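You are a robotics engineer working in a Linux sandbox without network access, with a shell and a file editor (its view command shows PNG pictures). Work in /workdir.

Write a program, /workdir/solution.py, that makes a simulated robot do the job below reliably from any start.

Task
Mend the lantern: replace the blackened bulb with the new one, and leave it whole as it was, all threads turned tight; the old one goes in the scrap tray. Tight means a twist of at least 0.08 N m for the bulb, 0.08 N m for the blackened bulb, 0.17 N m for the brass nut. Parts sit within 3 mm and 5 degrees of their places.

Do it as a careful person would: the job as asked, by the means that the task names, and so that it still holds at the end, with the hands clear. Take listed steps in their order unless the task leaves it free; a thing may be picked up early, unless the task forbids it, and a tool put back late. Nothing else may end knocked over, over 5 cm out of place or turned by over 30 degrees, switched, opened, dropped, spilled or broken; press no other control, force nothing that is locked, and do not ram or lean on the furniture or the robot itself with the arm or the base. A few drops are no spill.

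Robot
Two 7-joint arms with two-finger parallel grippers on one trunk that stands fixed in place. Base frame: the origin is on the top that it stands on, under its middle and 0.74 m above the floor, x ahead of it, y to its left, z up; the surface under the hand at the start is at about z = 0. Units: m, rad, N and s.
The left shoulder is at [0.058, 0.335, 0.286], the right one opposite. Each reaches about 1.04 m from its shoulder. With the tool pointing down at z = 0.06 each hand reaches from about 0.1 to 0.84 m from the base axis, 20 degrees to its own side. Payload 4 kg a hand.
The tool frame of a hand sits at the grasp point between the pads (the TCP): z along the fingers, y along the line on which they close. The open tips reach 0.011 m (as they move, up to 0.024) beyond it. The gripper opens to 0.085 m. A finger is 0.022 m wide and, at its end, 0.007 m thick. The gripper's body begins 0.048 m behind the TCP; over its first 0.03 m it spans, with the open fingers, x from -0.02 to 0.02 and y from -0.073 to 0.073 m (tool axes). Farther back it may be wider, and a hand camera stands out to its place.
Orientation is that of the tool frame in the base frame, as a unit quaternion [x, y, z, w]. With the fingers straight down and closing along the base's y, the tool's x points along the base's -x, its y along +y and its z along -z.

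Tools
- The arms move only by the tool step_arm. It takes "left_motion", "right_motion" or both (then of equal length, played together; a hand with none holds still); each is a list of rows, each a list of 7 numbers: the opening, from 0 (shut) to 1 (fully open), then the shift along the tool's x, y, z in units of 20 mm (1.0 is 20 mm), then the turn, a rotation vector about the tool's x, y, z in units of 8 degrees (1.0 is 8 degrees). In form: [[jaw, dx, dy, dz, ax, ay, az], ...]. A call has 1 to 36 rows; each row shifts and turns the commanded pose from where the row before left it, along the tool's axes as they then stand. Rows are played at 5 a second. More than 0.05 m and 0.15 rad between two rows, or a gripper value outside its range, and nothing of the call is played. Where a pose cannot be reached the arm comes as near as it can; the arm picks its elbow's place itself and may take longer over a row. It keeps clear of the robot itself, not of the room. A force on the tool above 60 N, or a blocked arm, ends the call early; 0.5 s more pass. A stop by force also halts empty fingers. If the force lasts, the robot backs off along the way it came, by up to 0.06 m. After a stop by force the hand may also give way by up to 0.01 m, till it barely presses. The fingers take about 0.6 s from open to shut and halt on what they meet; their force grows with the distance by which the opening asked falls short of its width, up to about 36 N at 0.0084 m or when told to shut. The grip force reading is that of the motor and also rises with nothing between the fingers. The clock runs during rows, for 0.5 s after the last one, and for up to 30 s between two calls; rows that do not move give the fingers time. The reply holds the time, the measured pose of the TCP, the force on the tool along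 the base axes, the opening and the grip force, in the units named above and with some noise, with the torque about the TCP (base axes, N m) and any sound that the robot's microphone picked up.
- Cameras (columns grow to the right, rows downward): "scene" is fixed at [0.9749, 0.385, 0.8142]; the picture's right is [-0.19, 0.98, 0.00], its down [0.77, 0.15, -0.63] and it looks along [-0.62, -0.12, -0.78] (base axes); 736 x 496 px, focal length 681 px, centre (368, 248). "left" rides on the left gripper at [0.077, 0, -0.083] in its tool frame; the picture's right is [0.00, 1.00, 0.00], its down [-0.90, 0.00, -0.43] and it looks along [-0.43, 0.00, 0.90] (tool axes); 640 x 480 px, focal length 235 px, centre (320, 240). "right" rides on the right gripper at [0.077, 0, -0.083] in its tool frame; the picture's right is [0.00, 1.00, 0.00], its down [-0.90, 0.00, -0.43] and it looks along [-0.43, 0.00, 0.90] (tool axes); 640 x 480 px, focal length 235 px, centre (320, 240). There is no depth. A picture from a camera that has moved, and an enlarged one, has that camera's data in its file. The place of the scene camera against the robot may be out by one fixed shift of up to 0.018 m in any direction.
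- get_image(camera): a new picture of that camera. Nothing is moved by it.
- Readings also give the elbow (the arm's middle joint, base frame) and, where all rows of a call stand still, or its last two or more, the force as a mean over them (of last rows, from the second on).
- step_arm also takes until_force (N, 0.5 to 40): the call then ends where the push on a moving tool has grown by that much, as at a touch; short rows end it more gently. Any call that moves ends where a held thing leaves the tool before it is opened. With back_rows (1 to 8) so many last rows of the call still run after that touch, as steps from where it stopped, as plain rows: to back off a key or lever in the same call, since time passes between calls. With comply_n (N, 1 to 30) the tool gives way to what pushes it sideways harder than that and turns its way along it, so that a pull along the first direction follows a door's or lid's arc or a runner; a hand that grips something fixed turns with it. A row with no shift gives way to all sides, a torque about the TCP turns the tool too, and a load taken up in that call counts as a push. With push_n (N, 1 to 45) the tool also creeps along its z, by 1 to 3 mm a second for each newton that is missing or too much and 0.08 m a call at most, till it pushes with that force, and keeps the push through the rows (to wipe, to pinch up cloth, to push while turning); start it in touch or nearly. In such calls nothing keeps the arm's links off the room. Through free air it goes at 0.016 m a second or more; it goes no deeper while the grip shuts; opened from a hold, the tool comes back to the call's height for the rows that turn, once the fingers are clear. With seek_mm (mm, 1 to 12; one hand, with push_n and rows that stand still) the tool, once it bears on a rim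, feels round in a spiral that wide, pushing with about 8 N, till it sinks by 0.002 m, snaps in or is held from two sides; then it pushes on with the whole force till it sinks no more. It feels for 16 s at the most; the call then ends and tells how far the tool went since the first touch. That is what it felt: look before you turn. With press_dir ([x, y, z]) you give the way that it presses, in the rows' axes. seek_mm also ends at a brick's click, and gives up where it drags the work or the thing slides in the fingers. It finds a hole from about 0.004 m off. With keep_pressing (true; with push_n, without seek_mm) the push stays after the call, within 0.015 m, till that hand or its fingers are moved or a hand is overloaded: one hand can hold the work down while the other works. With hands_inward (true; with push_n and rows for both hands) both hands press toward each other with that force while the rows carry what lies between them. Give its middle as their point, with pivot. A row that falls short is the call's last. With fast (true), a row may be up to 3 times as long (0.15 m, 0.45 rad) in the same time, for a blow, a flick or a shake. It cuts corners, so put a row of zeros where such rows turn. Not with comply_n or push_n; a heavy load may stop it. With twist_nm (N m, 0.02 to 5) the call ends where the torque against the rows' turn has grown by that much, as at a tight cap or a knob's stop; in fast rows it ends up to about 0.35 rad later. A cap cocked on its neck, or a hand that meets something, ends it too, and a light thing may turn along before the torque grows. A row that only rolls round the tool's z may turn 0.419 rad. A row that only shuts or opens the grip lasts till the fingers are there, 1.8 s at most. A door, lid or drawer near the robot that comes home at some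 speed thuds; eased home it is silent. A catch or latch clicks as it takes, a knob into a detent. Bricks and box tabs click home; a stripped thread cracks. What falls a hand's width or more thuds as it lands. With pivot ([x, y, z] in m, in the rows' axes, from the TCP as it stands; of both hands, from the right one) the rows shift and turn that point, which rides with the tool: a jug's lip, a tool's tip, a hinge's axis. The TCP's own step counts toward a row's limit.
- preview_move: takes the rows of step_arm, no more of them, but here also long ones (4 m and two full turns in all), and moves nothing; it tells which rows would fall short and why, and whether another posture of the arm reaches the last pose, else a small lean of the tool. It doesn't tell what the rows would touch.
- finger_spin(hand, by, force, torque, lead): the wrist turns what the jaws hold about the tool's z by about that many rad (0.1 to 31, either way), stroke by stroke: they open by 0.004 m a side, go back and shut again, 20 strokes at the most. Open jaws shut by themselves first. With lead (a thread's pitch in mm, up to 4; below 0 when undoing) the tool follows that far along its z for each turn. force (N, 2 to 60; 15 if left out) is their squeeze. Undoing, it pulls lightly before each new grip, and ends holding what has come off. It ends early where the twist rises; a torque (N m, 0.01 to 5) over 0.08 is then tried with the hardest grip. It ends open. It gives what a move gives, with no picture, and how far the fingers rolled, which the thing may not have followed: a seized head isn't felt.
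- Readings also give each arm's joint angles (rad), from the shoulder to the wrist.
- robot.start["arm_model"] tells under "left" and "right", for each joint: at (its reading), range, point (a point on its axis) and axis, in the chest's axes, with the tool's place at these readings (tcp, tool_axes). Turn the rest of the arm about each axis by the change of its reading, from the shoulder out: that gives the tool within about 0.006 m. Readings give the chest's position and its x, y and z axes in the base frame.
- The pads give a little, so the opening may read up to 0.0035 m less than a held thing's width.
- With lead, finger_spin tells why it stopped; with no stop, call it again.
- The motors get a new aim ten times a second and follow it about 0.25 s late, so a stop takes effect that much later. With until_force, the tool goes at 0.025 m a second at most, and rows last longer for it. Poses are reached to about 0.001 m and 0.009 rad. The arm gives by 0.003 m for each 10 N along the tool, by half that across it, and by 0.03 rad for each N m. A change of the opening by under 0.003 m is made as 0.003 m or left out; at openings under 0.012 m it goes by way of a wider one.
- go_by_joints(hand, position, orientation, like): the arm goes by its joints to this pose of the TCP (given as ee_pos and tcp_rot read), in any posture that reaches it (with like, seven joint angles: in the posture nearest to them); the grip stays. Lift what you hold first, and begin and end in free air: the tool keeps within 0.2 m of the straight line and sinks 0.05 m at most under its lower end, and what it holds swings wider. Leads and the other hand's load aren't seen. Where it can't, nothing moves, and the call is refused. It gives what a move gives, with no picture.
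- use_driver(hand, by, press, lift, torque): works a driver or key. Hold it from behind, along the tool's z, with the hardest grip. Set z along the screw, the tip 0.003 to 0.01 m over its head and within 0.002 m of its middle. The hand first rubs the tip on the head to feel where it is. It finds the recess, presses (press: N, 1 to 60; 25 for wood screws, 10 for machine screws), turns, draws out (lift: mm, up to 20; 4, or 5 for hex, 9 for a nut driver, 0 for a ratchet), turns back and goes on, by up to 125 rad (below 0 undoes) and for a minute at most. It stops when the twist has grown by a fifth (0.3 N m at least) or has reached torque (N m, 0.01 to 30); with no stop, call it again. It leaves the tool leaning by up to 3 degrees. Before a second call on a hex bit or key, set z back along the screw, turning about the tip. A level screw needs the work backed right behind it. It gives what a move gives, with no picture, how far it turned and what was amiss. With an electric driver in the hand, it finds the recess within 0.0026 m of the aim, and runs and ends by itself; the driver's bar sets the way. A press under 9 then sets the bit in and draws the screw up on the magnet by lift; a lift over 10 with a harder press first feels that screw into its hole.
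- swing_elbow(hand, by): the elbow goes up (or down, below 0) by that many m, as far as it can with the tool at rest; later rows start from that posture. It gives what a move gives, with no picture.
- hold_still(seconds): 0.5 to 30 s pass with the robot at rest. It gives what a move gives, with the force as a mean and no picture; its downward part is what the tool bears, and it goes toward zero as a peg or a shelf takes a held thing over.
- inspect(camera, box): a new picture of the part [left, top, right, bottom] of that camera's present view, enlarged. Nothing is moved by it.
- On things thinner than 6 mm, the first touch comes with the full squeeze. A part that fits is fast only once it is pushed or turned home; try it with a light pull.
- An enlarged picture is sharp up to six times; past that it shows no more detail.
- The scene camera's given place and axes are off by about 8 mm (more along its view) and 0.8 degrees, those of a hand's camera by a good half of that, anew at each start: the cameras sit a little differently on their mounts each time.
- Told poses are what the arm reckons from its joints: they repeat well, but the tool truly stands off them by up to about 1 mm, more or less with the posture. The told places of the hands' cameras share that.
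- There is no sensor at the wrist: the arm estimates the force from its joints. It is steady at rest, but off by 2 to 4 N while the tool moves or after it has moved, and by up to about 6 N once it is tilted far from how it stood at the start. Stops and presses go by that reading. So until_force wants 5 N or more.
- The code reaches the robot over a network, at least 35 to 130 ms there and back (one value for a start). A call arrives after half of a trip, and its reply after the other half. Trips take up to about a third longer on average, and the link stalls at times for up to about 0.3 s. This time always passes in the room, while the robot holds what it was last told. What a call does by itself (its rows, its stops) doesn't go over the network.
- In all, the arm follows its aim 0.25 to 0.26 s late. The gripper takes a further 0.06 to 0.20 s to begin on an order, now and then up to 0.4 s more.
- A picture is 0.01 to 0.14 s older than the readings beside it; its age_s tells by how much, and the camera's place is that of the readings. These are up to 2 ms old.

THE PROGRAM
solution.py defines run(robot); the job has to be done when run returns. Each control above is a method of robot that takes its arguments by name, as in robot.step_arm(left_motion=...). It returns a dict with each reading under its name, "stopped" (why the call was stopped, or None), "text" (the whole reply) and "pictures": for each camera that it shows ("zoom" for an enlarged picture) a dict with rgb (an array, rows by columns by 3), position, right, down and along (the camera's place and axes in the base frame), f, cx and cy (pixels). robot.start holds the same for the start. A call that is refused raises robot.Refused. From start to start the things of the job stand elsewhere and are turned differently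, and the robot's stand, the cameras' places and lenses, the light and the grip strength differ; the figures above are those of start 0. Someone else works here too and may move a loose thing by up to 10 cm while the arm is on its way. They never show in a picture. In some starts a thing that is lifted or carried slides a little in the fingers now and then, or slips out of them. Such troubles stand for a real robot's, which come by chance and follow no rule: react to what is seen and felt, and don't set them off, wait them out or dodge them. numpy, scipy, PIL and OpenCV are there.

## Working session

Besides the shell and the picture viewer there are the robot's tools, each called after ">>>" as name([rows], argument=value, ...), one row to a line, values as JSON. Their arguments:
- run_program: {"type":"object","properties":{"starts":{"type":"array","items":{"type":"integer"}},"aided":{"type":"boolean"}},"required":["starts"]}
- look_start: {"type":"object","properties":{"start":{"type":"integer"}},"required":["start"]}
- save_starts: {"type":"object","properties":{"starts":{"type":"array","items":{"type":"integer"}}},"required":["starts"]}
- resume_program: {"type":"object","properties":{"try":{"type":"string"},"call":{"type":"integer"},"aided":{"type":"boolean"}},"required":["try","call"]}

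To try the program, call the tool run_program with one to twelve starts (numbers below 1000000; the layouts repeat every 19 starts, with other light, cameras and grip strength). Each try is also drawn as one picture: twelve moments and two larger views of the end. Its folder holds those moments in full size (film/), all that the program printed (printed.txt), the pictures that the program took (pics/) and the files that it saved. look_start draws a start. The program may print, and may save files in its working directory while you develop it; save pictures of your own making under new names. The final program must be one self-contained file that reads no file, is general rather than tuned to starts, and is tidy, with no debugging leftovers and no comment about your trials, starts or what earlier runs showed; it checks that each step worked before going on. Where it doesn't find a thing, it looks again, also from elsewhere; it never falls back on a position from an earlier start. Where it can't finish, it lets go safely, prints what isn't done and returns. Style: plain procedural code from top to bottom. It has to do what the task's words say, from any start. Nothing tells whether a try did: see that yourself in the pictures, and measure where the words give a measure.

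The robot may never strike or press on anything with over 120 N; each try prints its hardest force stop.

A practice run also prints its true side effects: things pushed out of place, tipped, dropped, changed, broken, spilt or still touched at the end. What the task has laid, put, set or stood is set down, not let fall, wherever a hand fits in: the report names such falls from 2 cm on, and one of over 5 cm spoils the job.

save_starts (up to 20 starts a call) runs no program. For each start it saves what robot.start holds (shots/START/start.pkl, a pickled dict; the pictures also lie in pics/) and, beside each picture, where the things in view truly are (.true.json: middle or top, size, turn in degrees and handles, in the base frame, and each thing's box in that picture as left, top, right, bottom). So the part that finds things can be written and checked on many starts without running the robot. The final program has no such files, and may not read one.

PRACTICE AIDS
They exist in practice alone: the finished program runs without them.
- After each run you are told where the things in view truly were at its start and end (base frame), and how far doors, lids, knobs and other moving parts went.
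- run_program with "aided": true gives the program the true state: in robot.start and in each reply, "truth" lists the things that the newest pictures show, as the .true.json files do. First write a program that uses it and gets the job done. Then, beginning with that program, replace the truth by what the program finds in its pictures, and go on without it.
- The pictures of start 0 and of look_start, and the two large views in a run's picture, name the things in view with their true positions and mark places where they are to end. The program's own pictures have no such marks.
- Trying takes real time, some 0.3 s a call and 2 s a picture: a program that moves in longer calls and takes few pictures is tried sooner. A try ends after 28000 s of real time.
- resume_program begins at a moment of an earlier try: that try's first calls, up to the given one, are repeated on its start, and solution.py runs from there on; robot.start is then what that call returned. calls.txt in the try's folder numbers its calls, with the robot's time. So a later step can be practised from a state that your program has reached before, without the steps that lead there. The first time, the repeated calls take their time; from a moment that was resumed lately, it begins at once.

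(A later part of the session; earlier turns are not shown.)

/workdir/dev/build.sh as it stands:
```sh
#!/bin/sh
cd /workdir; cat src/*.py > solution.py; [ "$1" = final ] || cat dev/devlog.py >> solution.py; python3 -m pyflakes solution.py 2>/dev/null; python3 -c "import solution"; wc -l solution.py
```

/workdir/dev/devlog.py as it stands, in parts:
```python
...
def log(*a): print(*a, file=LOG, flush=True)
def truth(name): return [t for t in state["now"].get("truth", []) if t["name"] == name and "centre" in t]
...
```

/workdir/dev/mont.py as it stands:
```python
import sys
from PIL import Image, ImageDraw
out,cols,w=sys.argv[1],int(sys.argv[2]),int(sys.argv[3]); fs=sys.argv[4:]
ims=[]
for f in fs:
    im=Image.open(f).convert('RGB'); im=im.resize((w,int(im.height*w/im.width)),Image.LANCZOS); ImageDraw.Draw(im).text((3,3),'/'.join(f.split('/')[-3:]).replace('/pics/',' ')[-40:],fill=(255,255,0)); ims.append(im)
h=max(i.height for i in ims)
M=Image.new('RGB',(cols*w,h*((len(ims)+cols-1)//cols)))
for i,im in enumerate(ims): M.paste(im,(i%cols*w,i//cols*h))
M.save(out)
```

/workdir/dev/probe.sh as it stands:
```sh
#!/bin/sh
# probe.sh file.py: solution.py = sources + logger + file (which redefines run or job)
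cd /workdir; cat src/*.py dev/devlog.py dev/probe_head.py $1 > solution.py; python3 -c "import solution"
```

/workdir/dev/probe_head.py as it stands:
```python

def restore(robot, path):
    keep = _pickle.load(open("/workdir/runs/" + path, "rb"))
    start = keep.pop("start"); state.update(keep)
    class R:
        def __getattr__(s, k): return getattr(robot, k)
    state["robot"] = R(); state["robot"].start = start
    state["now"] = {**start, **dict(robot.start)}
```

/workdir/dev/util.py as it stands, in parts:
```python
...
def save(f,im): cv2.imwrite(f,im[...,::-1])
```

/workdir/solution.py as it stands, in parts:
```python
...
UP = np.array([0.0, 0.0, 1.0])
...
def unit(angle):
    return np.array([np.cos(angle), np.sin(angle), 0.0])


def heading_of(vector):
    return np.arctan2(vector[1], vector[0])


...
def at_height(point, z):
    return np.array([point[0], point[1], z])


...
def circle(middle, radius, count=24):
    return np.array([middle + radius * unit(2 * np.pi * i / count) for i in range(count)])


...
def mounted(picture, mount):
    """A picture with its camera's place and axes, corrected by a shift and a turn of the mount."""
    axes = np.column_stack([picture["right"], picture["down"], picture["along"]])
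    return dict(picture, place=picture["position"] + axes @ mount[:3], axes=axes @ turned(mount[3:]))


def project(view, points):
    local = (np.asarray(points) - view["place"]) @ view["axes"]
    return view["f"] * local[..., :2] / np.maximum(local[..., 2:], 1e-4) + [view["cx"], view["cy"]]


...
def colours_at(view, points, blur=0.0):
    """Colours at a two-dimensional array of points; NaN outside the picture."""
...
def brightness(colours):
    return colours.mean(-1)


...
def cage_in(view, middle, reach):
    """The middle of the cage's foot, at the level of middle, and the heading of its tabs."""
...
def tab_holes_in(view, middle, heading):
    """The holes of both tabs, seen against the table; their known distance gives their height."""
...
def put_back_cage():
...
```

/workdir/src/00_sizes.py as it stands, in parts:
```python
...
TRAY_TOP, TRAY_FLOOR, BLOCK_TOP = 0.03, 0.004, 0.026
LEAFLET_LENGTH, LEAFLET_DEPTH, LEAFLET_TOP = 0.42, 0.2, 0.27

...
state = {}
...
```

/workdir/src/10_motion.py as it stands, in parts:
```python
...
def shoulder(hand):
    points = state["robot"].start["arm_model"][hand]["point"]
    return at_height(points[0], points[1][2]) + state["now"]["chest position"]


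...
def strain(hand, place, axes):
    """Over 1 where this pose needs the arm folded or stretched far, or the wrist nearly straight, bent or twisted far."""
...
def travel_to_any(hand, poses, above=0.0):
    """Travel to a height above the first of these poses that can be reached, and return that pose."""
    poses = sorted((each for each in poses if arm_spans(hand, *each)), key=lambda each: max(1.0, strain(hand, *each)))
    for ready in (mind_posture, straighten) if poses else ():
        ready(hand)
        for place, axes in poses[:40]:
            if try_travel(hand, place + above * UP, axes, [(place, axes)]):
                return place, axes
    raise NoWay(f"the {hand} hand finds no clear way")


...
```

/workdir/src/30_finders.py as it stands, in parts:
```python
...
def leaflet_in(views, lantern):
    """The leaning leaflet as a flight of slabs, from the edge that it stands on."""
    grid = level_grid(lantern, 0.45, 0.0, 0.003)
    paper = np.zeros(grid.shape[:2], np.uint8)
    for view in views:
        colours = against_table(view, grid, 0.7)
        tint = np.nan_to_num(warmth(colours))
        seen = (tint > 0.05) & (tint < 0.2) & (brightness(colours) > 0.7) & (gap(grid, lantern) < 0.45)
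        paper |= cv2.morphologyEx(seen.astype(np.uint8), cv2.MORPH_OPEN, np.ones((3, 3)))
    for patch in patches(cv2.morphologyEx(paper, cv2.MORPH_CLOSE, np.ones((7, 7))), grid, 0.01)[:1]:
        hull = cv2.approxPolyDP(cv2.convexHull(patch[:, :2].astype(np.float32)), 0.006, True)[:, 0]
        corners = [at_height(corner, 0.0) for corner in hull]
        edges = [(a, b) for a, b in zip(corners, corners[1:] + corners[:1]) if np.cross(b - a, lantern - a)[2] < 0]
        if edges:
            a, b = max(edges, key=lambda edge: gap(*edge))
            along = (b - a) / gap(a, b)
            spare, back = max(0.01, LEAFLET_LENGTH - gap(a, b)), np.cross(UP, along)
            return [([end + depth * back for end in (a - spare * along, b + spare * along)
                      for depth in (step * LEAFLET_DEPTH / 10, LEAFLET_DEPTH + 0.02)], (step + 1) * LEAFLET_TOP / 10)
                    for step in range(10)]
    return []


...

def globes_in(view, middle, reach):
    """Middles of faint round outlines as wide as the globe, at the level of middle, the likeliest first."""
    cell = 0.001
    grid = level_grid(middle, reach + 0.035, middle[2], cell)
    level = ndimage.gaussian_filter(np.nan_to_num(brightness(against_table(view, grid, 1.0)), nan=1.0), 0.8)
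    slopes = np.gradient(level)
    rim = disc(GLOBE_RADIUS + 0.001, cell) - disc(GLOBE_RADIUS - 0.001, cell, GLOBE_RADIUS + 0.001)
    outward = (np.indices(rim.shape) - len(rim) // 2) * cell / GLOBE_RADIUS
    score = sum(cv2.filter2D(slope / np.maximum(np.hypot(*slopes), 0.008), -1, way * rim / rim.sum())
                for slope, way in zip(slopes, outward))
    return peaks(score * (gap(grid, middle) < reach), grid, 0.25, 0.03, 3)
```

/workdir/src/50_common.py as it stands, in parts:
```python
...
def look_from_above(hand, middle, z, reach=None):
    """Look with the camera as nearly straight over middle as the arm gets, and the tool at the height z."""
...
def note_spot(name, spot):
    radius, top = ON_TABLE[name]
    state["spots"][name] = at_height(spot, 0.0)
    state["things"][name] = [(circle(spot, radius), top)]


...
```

View /tmp/m.png

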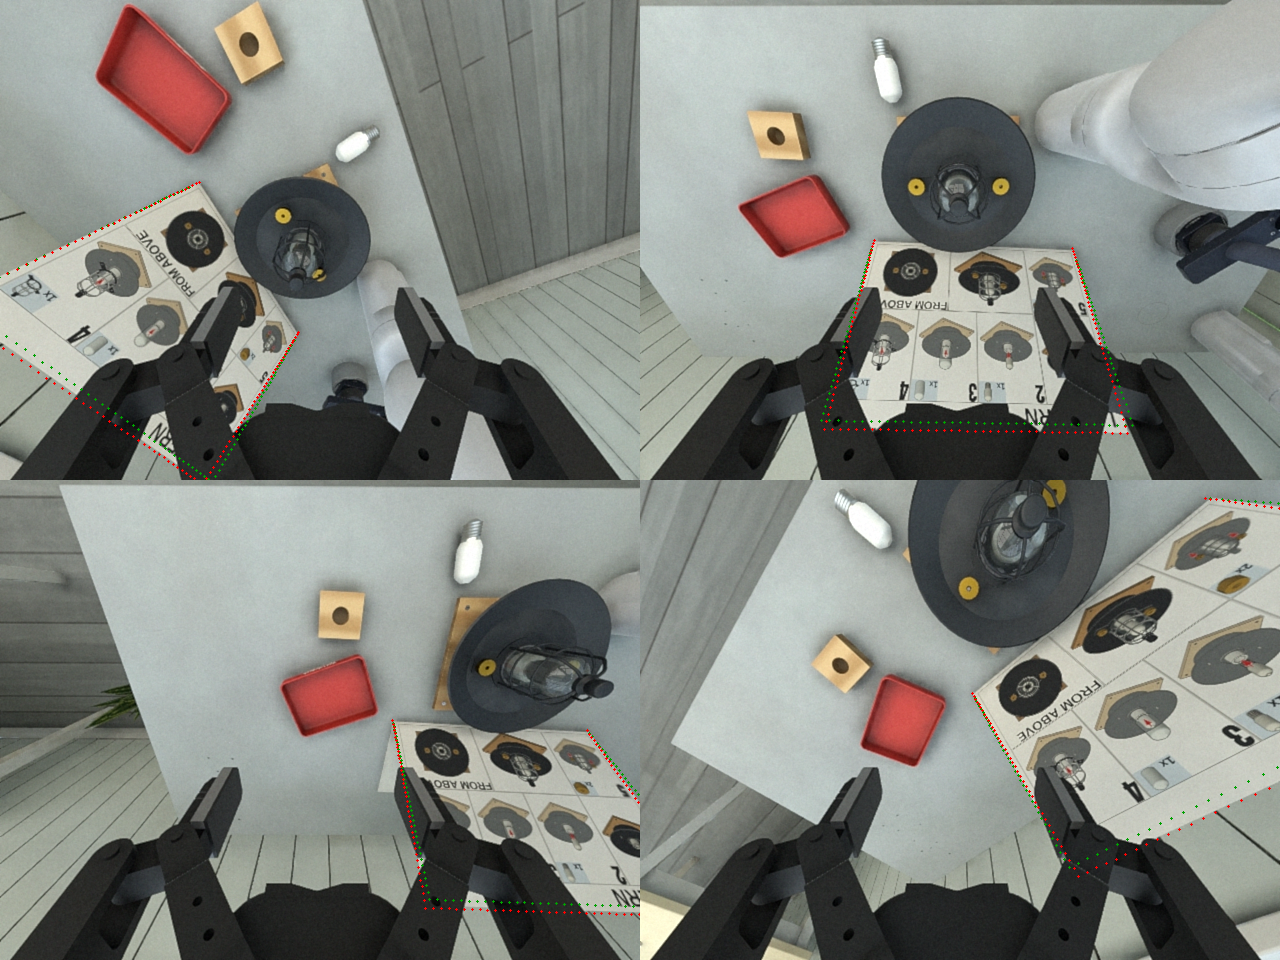

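```bash
cd /workdir && python3 - <<'E'
import sys; sys.path.insert(0,'dev'); from ed import *
sub('00_sizes.py','LEAFLET_LENGTH, LEAFLET_DEPTH, LEAFLET_TOP = 0.42, 0.2, 0.27','LEAFLET_LENGTH, LEAFLET_DEPTH, LEAFLET_RUN, LEAFLET_TOP = 0.42, 0.215, 0.153, 0.27')
sub('30_finders.py','''                      for depth in (step * LEAFLET_DEPTH / 10, LEAFLET_DEPTH + 0.02)], (step + 1) * LEAFLET_TOP / 10)
                    for step in range(10)]''','''                      for depth in (step * LEAFLET_RUN / 20, LEAFLET_DEPTH)], (step + 1) * LEAFLET_TOP / 20)
                    for step in range(20)]''')
sub('10_motion.py','key=lambda each: max(1.0, strain(hand, *each)))','key=lambda each: round(max(1.0, strain(hand, *each)), 2))')
E
dev/build.sh final; ls runs/037_start161/pics/*.png | sed 's#.*/##' | tail -22 | tr '\n' ' '; python3 dev/mont.py /tmp/m.png 4 400 $(ls runs/037_start161/pics/*.png | tail -16 | head -12)
```

```text
1630 solution.py
326_right.png 330_zoom.png 334_zoom.png 350_zoom.png 355_zoom.png 422_zoom.png 426_zoom.png 430_zoom.png 450_zoom.png 456_zoom.png 465_zoom.png 474_zoom.png 479_zoom.png 483_zoom.png 487_zoom.png 492_zoom.png 496_zoom.png 500_zoom.png 505_zoom.png 509_zoom.png 514_zoom.png 519_zoom.png 
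```

View /tmp/m.png

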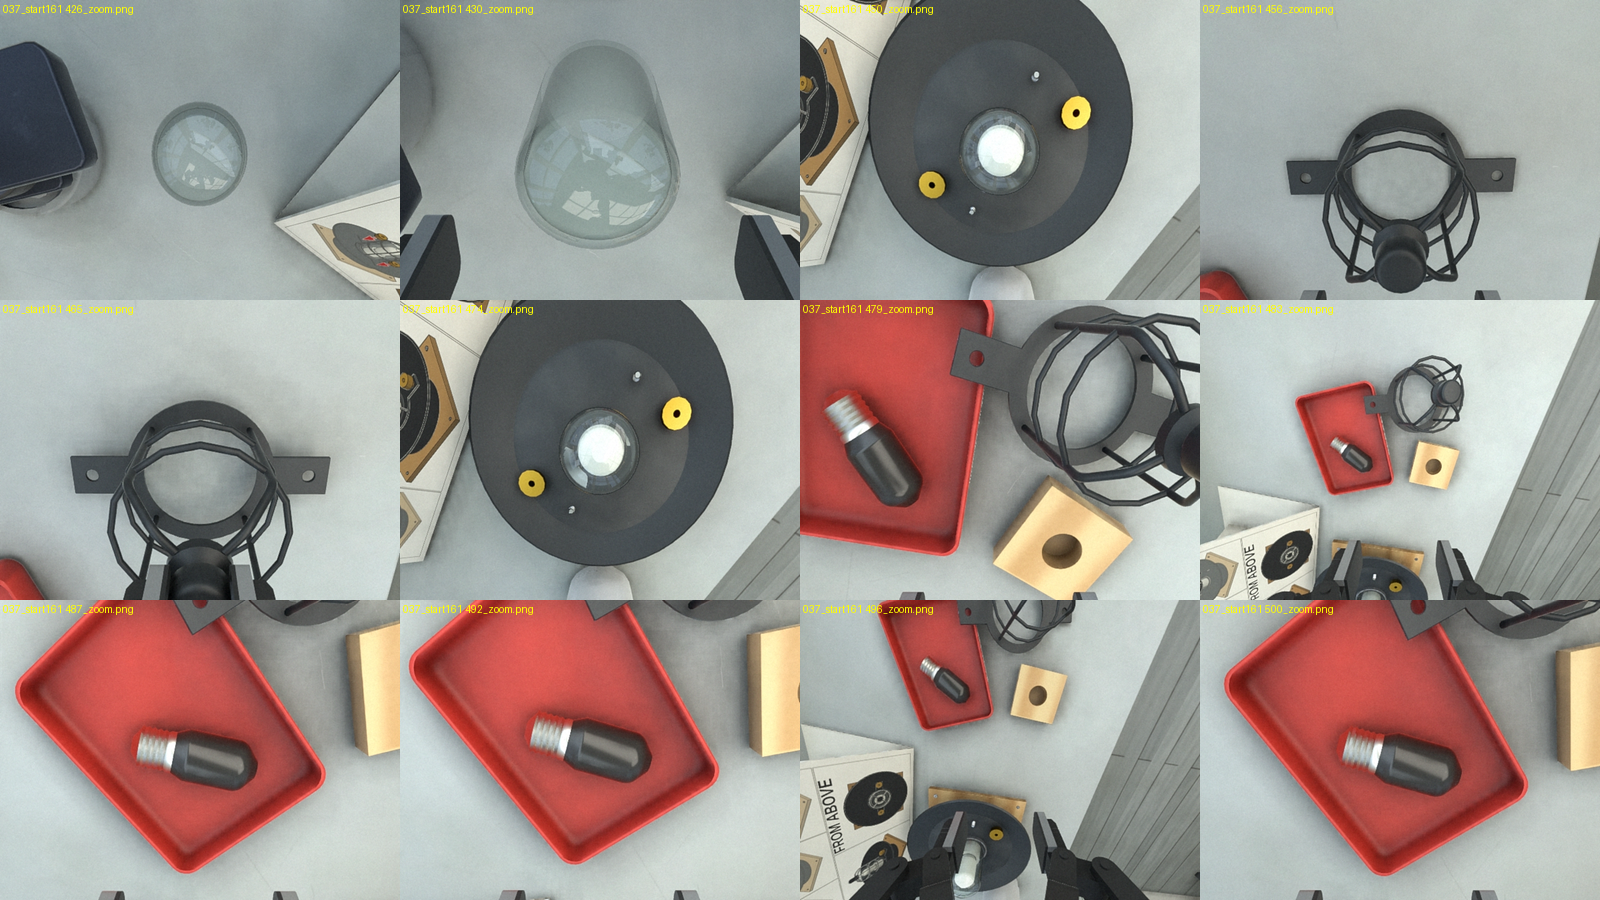

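```bash
cd /workdir && cat > /tmp/cg.py <<'E'
import sys; sys.path.insert(0,'/workdir')
import pickle,glob,json,numpy as np,cv2
from PIL import Image
from solution import *
np.set_printoptions(precision=4,suppress=True,linewidth=200)
def load(f,mount):
    j=json.load(open(f[:-3]+'json')); j={k:np.array(x) if isinstance(x,list) else x for k,x in j.items()}
    j['rgb']=np.array(Image.open(f).convert('RGB')); return mounted(j,mount)
def draw(view,P,col,im=None):
    im=view['rgb'].copy() if im is None else im
    for q in project(view,P):
        if abs(q).max()<3000: cv2.circle(im,(int(q[0]),int(q[1])),1,col,-1)
    return im
E
python3 - <<'E'
exec(open('/tmp/cg.py').read())
st=pickle.load(open(glob.glob('runs/038_start161/state_*put_back_cage.pkl')[0],'rb'))
v=load('runs/037_start161/pics/456_zoom.png',st['mount']['right'])
g=at_height(st['spots']['cage'],0.0015)
f=cage_in(v,g,0.06); h=tab_holes_in(v,*f); m=at_height(np.mean(h,0),0); t=heading_of(h[1]-h[0]); print(m,np.degrees(t),h)
def dk(P): return np.nanmean(brightness(colours_at(v,P[None],1.0))<90)
res=[]
for z in np.arange(0.015,0.11,0.001):
    for r in np.arange(0.033,0.046,0.0005):
        res.append((dk(circle(m+z*UP,r,96)),z,r))
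res.sort(reverse=True); print(np.array(res[:25]).T)
res=[]
for r in np.arange(0.03,0.046,0.0005):
  for a in range(30,61,3):
    P=np.vstack([m+r*unit(t+np.radians(a+90*k))+z*UP for k in range(4) for z in np.linspace(0.005,0.085,20)]); res.append((dk(P),r,a))
res.sort(reverse=True); print(np.array(res[:8]).T)
im=v['rgb'].copy()
for z,c in ((0.09,(255,0,0)),(0.1,(0,255,0))):
    draw(v,np.array([m+0.039*unit(t+np.radians(45+90*k))+z*UP for k in range(4)]),c,im)
draw(v,circle(m+0.128*UP,0.0108),(255,255,0),im); draw(v,circle(m+0.11*UP,0.014),(0,255,255),im)
draw(v,circle(m+0.003*UP,0.045,48),(255,0,255),im); draw(v,circle(m+0.003*UP,0.034,48),(255,0,255),im)
Image.fromarray(im).resize((1280,960)).save('/tmp/m.png')
E
```

```text
[ 0.5194 -0.7879  0.    ] -134.1745147030451 [array([ 0.5654, -0.7406, -0.0006]), array([ 0.4734, -0.8353, -0.0006])]
[[1.     1.     1.     1.     1.     1.     1.     1.     1.     1.     1.     1.     1.     1.     1.     1.     1.     1.     1.     1.     1.     1.     1.     1.     1.    ]
 [0.075  0.074  0.074  0.074  0.073  0.073  0.073  0.073  0.072  0.072  0.072  0.071  0.036  0.036  0.036  0.035  0.035  0.035  0.035  0.034  0.034  0.034  0.034  0.033  0.033 ]
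 [0.0395 0.04   0.0395 0.039  0.0405 0.04   0.0395 0.039  0.0405 0.04   0.0395 0.04   0.04   0.0395 0.039  0.0405 0.04   0.0395 0.039  0.0405 0.04   0.0395 0.039  0.041  0.0405]]
[[ 1.      1.      1.      1.      1.      1.      1.      1.    ]
 [ 0.0415  0.041   0.0405  0.04    0.0395  0.039   0.0385  0.038 ]
 [45.     45.     45.     45.     45.     45.     45.     45.    ]]
```

View /tmp/m.png

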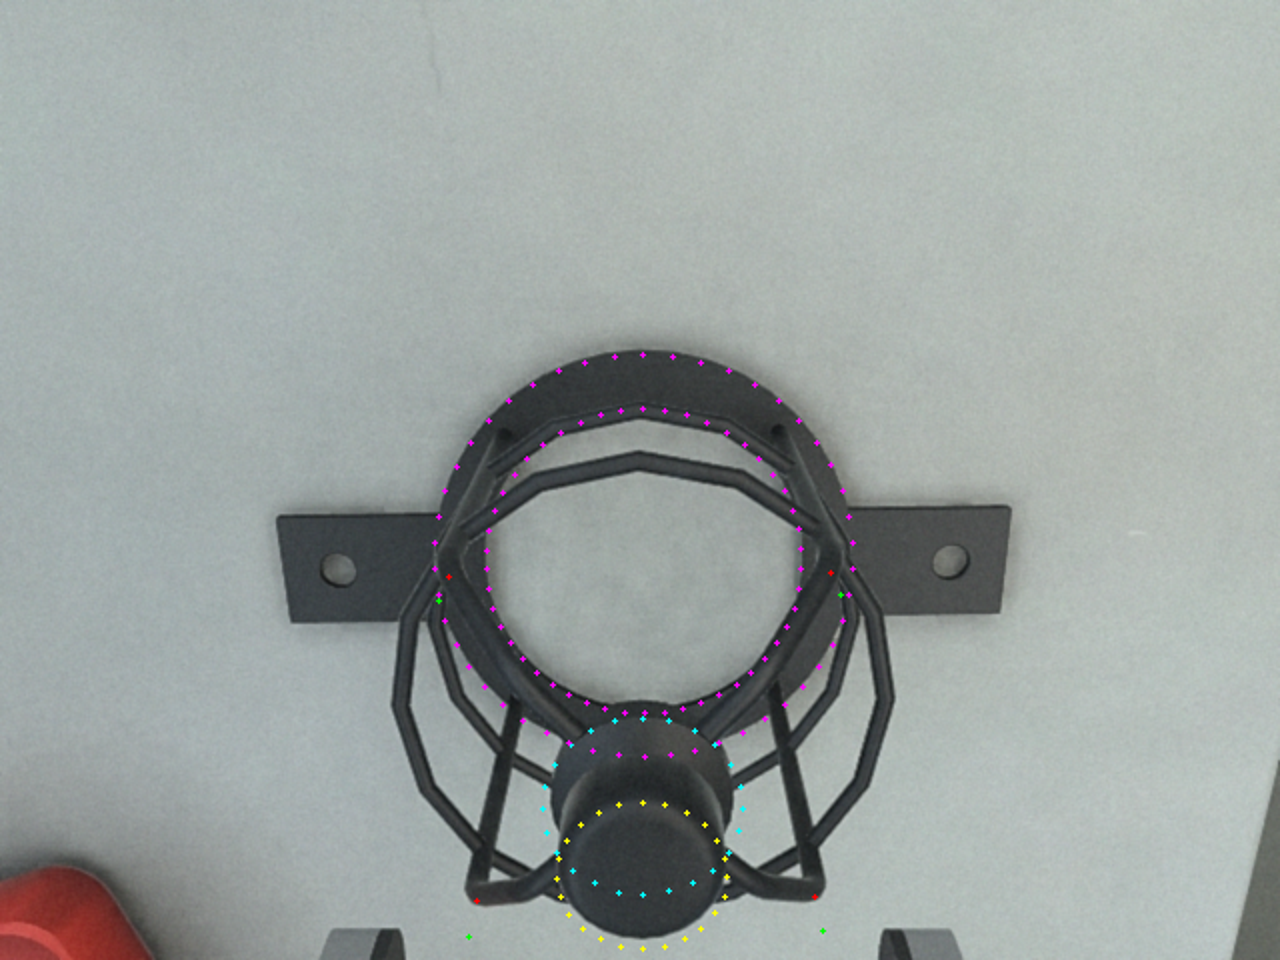

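```bash
cd /workdir && python3 -c "import scipy; print(scipy.__version__)"; ls runs/038_start161/*put_back_cage*; cat > /tmp/p161.py <<'E'

def run(robot):
    restore(robot, "038_start161/" + [f for f in sorted(__import__("os").listdir("/workdir/runs/038_start161")) if "put_back_cage" in f][0])
    hand = "right"; state["opening"][hand] = 0.05
    spot = np.array([0.49, -0.6, 0.0]); note_spot("cage", spot)
    ahead = unit(heading_of(spot - shoulder(hand))); aside = np.cross(UP, ahead)
    views = [look_from_above(hand, spot + a * ahead + b * aside, 0.28, 0.3) for a, b in ((0.0, 0), (0.07, 0.14), (0.17, 0), (0.07, -0.14))]
    _pickle.dump((spot, views, truth("wire cage")), open("views.pkl", "wb")); log(truth("wire cage"))
E
dev/probe.sh /tmp/p161.py
```

```text
1.16.1
runs/038_start161/state_406_put_back_cage.pkl
runs/038_start161/state_494_put_back_cage.pkl
```

>>> resume_program(try="037_start161", call=472, aided=true)

```text
start 161: the program ran to its end; ended at 1005 s after 12 calls; force stops 0; side effects: none; picture: runs/041_start161/film.png
truly, at the start (base frame, m): glass globe middle [0.247, -0.389, 0.103], turned -45.0 degrees; wire cage middle [0.247, -0.389, 0.12], turned -45.0 degrees; bulb middle [0.21, -0.576, 0.016], turned -37.0 degrees; brass nut middle [0.201, -0.342, 0.067], turned -45.0 degrees; brass nut middle [0.294, -0.436, 0.067], turned -45.0 degrees; blackened bulb middle [0.247, -0.389, 0.098], turned -45.0 degrees; scrap tray top [0.517, -0.557, 0.004], turned 155.0 degrees; leaflet middle [0.394, -0.202, 0.133], turned -48.0 degrees; scrap tray middle [0.517, -0.557, 0.015], turned -25.0 degrees; bulb block middle [0.405, -0.649, 0.012], turned -48.0 degrees
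truly, at the end (base frame, m): glass globe middle [0.247, -0.388, 0.103], turned 40.0 degrees; wire cage middle [0.5, -0.691, 0.08], turned -121.0 degrees; bulb middle [0.247, -0.389, 0.098], turned -31.0 degrees; brass nut middle [0.256, -0.461, 0.064], turned 46.0 degrees; blackened bulb middle [0.502, -0.547, 0.02], turned -70.0 degrees; scrap tray top [0.518, -0.555, 0.004], turned 156.0 degrees; bulb block middle [0.405, -0.648, 0.012], turned -48.0 degrees; scrap tray middle [0.518, -0.555, 0.015], turned -24.0 degrees; leaflet middle [0.394, -0.202, 0.133], turned -48.0 degrees
```

```bash
cd /workdir; d=$(ls -d runs/*_start161 | tail -1); echo $d; tail -1 $d/log.txt;  python3 dev/mont.py /tmp/m.png 2 600 $(ls $d/pics/*zoom.png | head -4)
```

```text
runs/041_start161
[{'name': 'wire cage', 'centre': [0.5, -0.691, 0.08], 'size': [0.156, 0.09, 0.128], 'yaw': -121.0, 'tilt': 13, 'foot_top_z': [0.0, 0.16]}]
```

View /tmp/m.png

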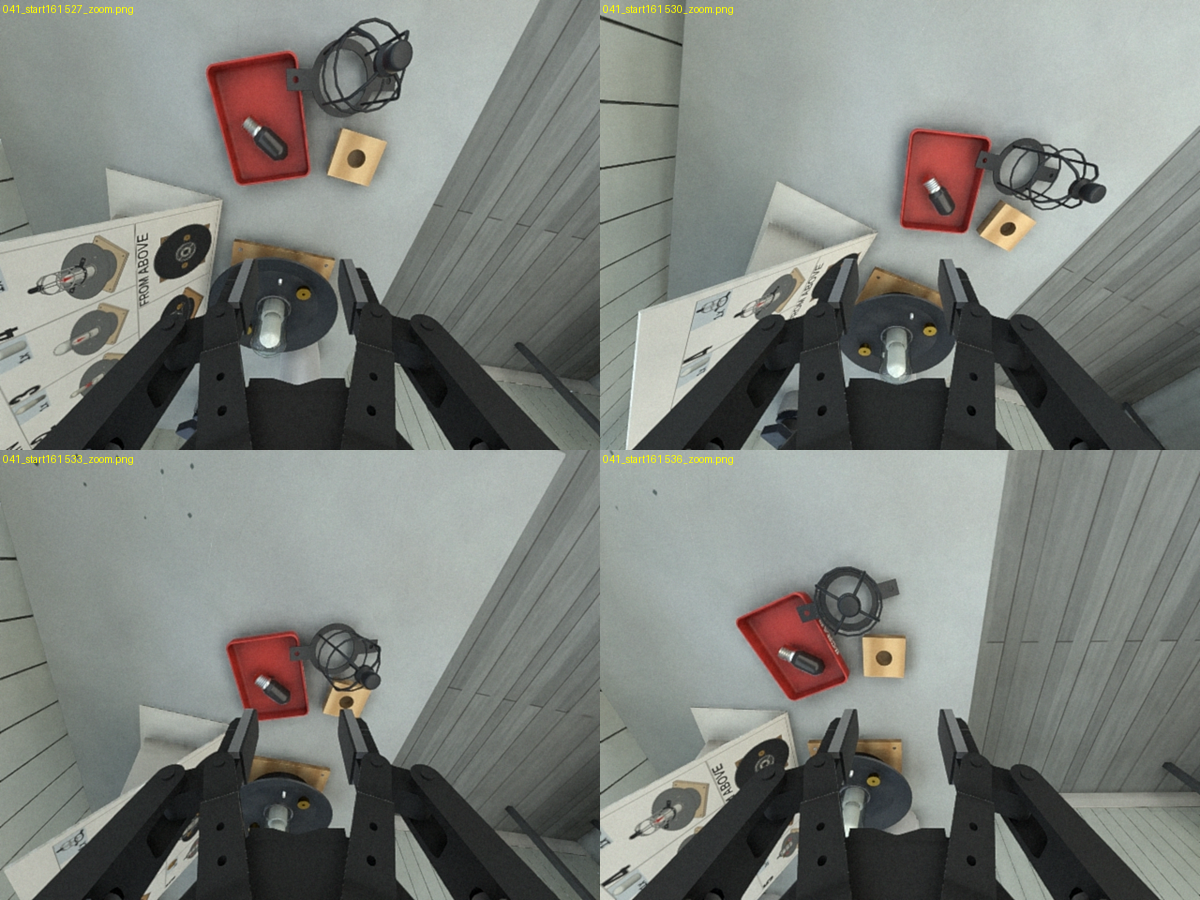

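```bash
cd /workdir && python3 - <<'E'
import sys; sys.path.insert(0,'dev'); from ed import *
sub('30_finders.py','''def globes_in(view''','''def cage_wires():
    """Points on the cage's rings, bars, tabs and knob, from the middle of its foot; x runs along the tabs."""
    rings = [circle(z * UP, 0.0395, 12) for z in (0.0015, 0.034, 0.073)]
    bars = [circle(z * UP, radius, 8)[1::2] for radius, z in ((0.04, 0.017), (0.04, 0.054), (0.04, 0.085), (0.026, 0.098))]
    tabs = [(x, y, 0.0015) for x in (-0.075, -0.055, 0.055, 0.075) for y in (-0.008, 0.008)]
    return np.vstack([*rings, *bars, tabs, circle(0.11 * UP, 0.009, 4), circle(0.125 * UP, 0.009, 4)])


def fallen_cage_in(views, middle, reach):
    """Foot and axes of the cage however it lies: its wires show dark in every view, and the air between them does not."""
    def poses_of(guesses):
        axes = (Rotation.from_rotvec(guesses[:, 3:] * [1, 1, 0]) * Rotation.from_rotvec(guesses[:, 3:] * UP)).as_matrix()
        feet = guesses[:, :3] - 0.06 * axes[:, :, 2]
        feet[:, 2] = guesses[:, 2] - (axes[:, 2] @ wires.T).min(1)
        return feet, axes

    def misfits(guesses):
        feet, axes = poses_of(guesses)
        points, far = feet[:, None] + np.vstack([wires, air]) @ axes.transpose(0, 2, 1), 0.0
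        for view, distance in zip(views, distances):
            pixels = np.moveaxis(project(view, points)[..., ::-1] - 0.5, -1, 0)
            far = np.maximum(far, ndimage.map_coordinates(distance, pixels, order=1) * (view["place"][2] - points[..., 2]) / view["f"])
        return np.minimum(far[:, :len(wires)], 0.025).mean(1) + np.maximum(0.004 - far[:, len(wires):], 0).mean(1)

    wires, air = cage_wires(), np.vstack([circle(z * UP, 0.02, 6) for z in (0.02, 0.054)])
    distances = [ndimage.distance_transform_edt(view["rgb"].max(-1) > 0.6 * np.percentile(brightness(view["rgb"]), 75)) for view in views]
    centre, spans = np.array([*middle[:2], 0.015, 0, 0, 0]), np.array([reach, reach, 0.015, 2.0, 2.0, np.pi / 2])
    chance = np.random.default_rng(0)
    guesses = centre + spans * chance.uniform(-1, 1, (20000, 6))
    guesses = guesses[np.argsort(misfits(guesses))[:300]]
    scores = misfits(guesses)
    for step in np.geomspace(1.0, 0.02, 240):
        tries = guesses + step * chance.normal(size=guesses.shape) * [0.01, 0.01, 0.005, 0.25, 0.25, 0.4]
        new = misfits(tries)
        guesses, scores = np.where((new < scores)[:, None], tries, guesses), np.minimum(new, scores)
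    feet, axes = poses_of(guesses)
    fallen_cage_in.debug = scores, feet, axes
    return (feet[scores.argmin()], axes[scores.argmin()]) if scores.min() < 0.001 else None


def globes_in(view''')
E
dev/build.sh final; cat > /tmp/fit.py <<'E'
exec(open('/tmp/cg.py').read())
import time
ims=[]
for f in sys.argv[1:]:
    spot,views,tr=pickle.load(open(f,'rb'))
    t=time.time(); r=fallen_cage_in(views,spot,0.2); sc,F,A=fallen_cage_in.debug; i=sc.argmin()
    c=F+0.064*A[:,:,2]; near=(np.linalg.norm(c-c[i],axis=1)<0.005)&(A[:,:,2]@A[i,:,2]>0.99)
    print(f,'%.1fs'%(time.time()-t),'score',sc[i].round(5),'n',near.sum(),'other',sc[~near].min().round(5),c[i],'tilt %.0f yaw %.0f'%(np.degrees(np.arccos(A[i,2,2])),np.degrees(heading_of(A[i,:,0]))),[(t['centre'],t['tilt'],t['yaw']) for t in tr])
    ims.append(np.hstack([cv2.resize(draw(v,F[i]+cage_wires()@A[i].T,(255,255,0)),(400,300)) for v in views]))
Image.fromarray(np.vstack(ims)).save('/tmp/m.png')
E
python3 /tmp/fit.py runs/041_start161/views.pkl
```

```text
1670 solution.py
runs/041_start161/views.pkl 3.8s score 0.00134 n 2 other 0.00138 [ 0.3024 -0.447   0.1172] tilt 81 yaw -138 [([0.5, -0.691, 0.08], 13, -121.0)]
```

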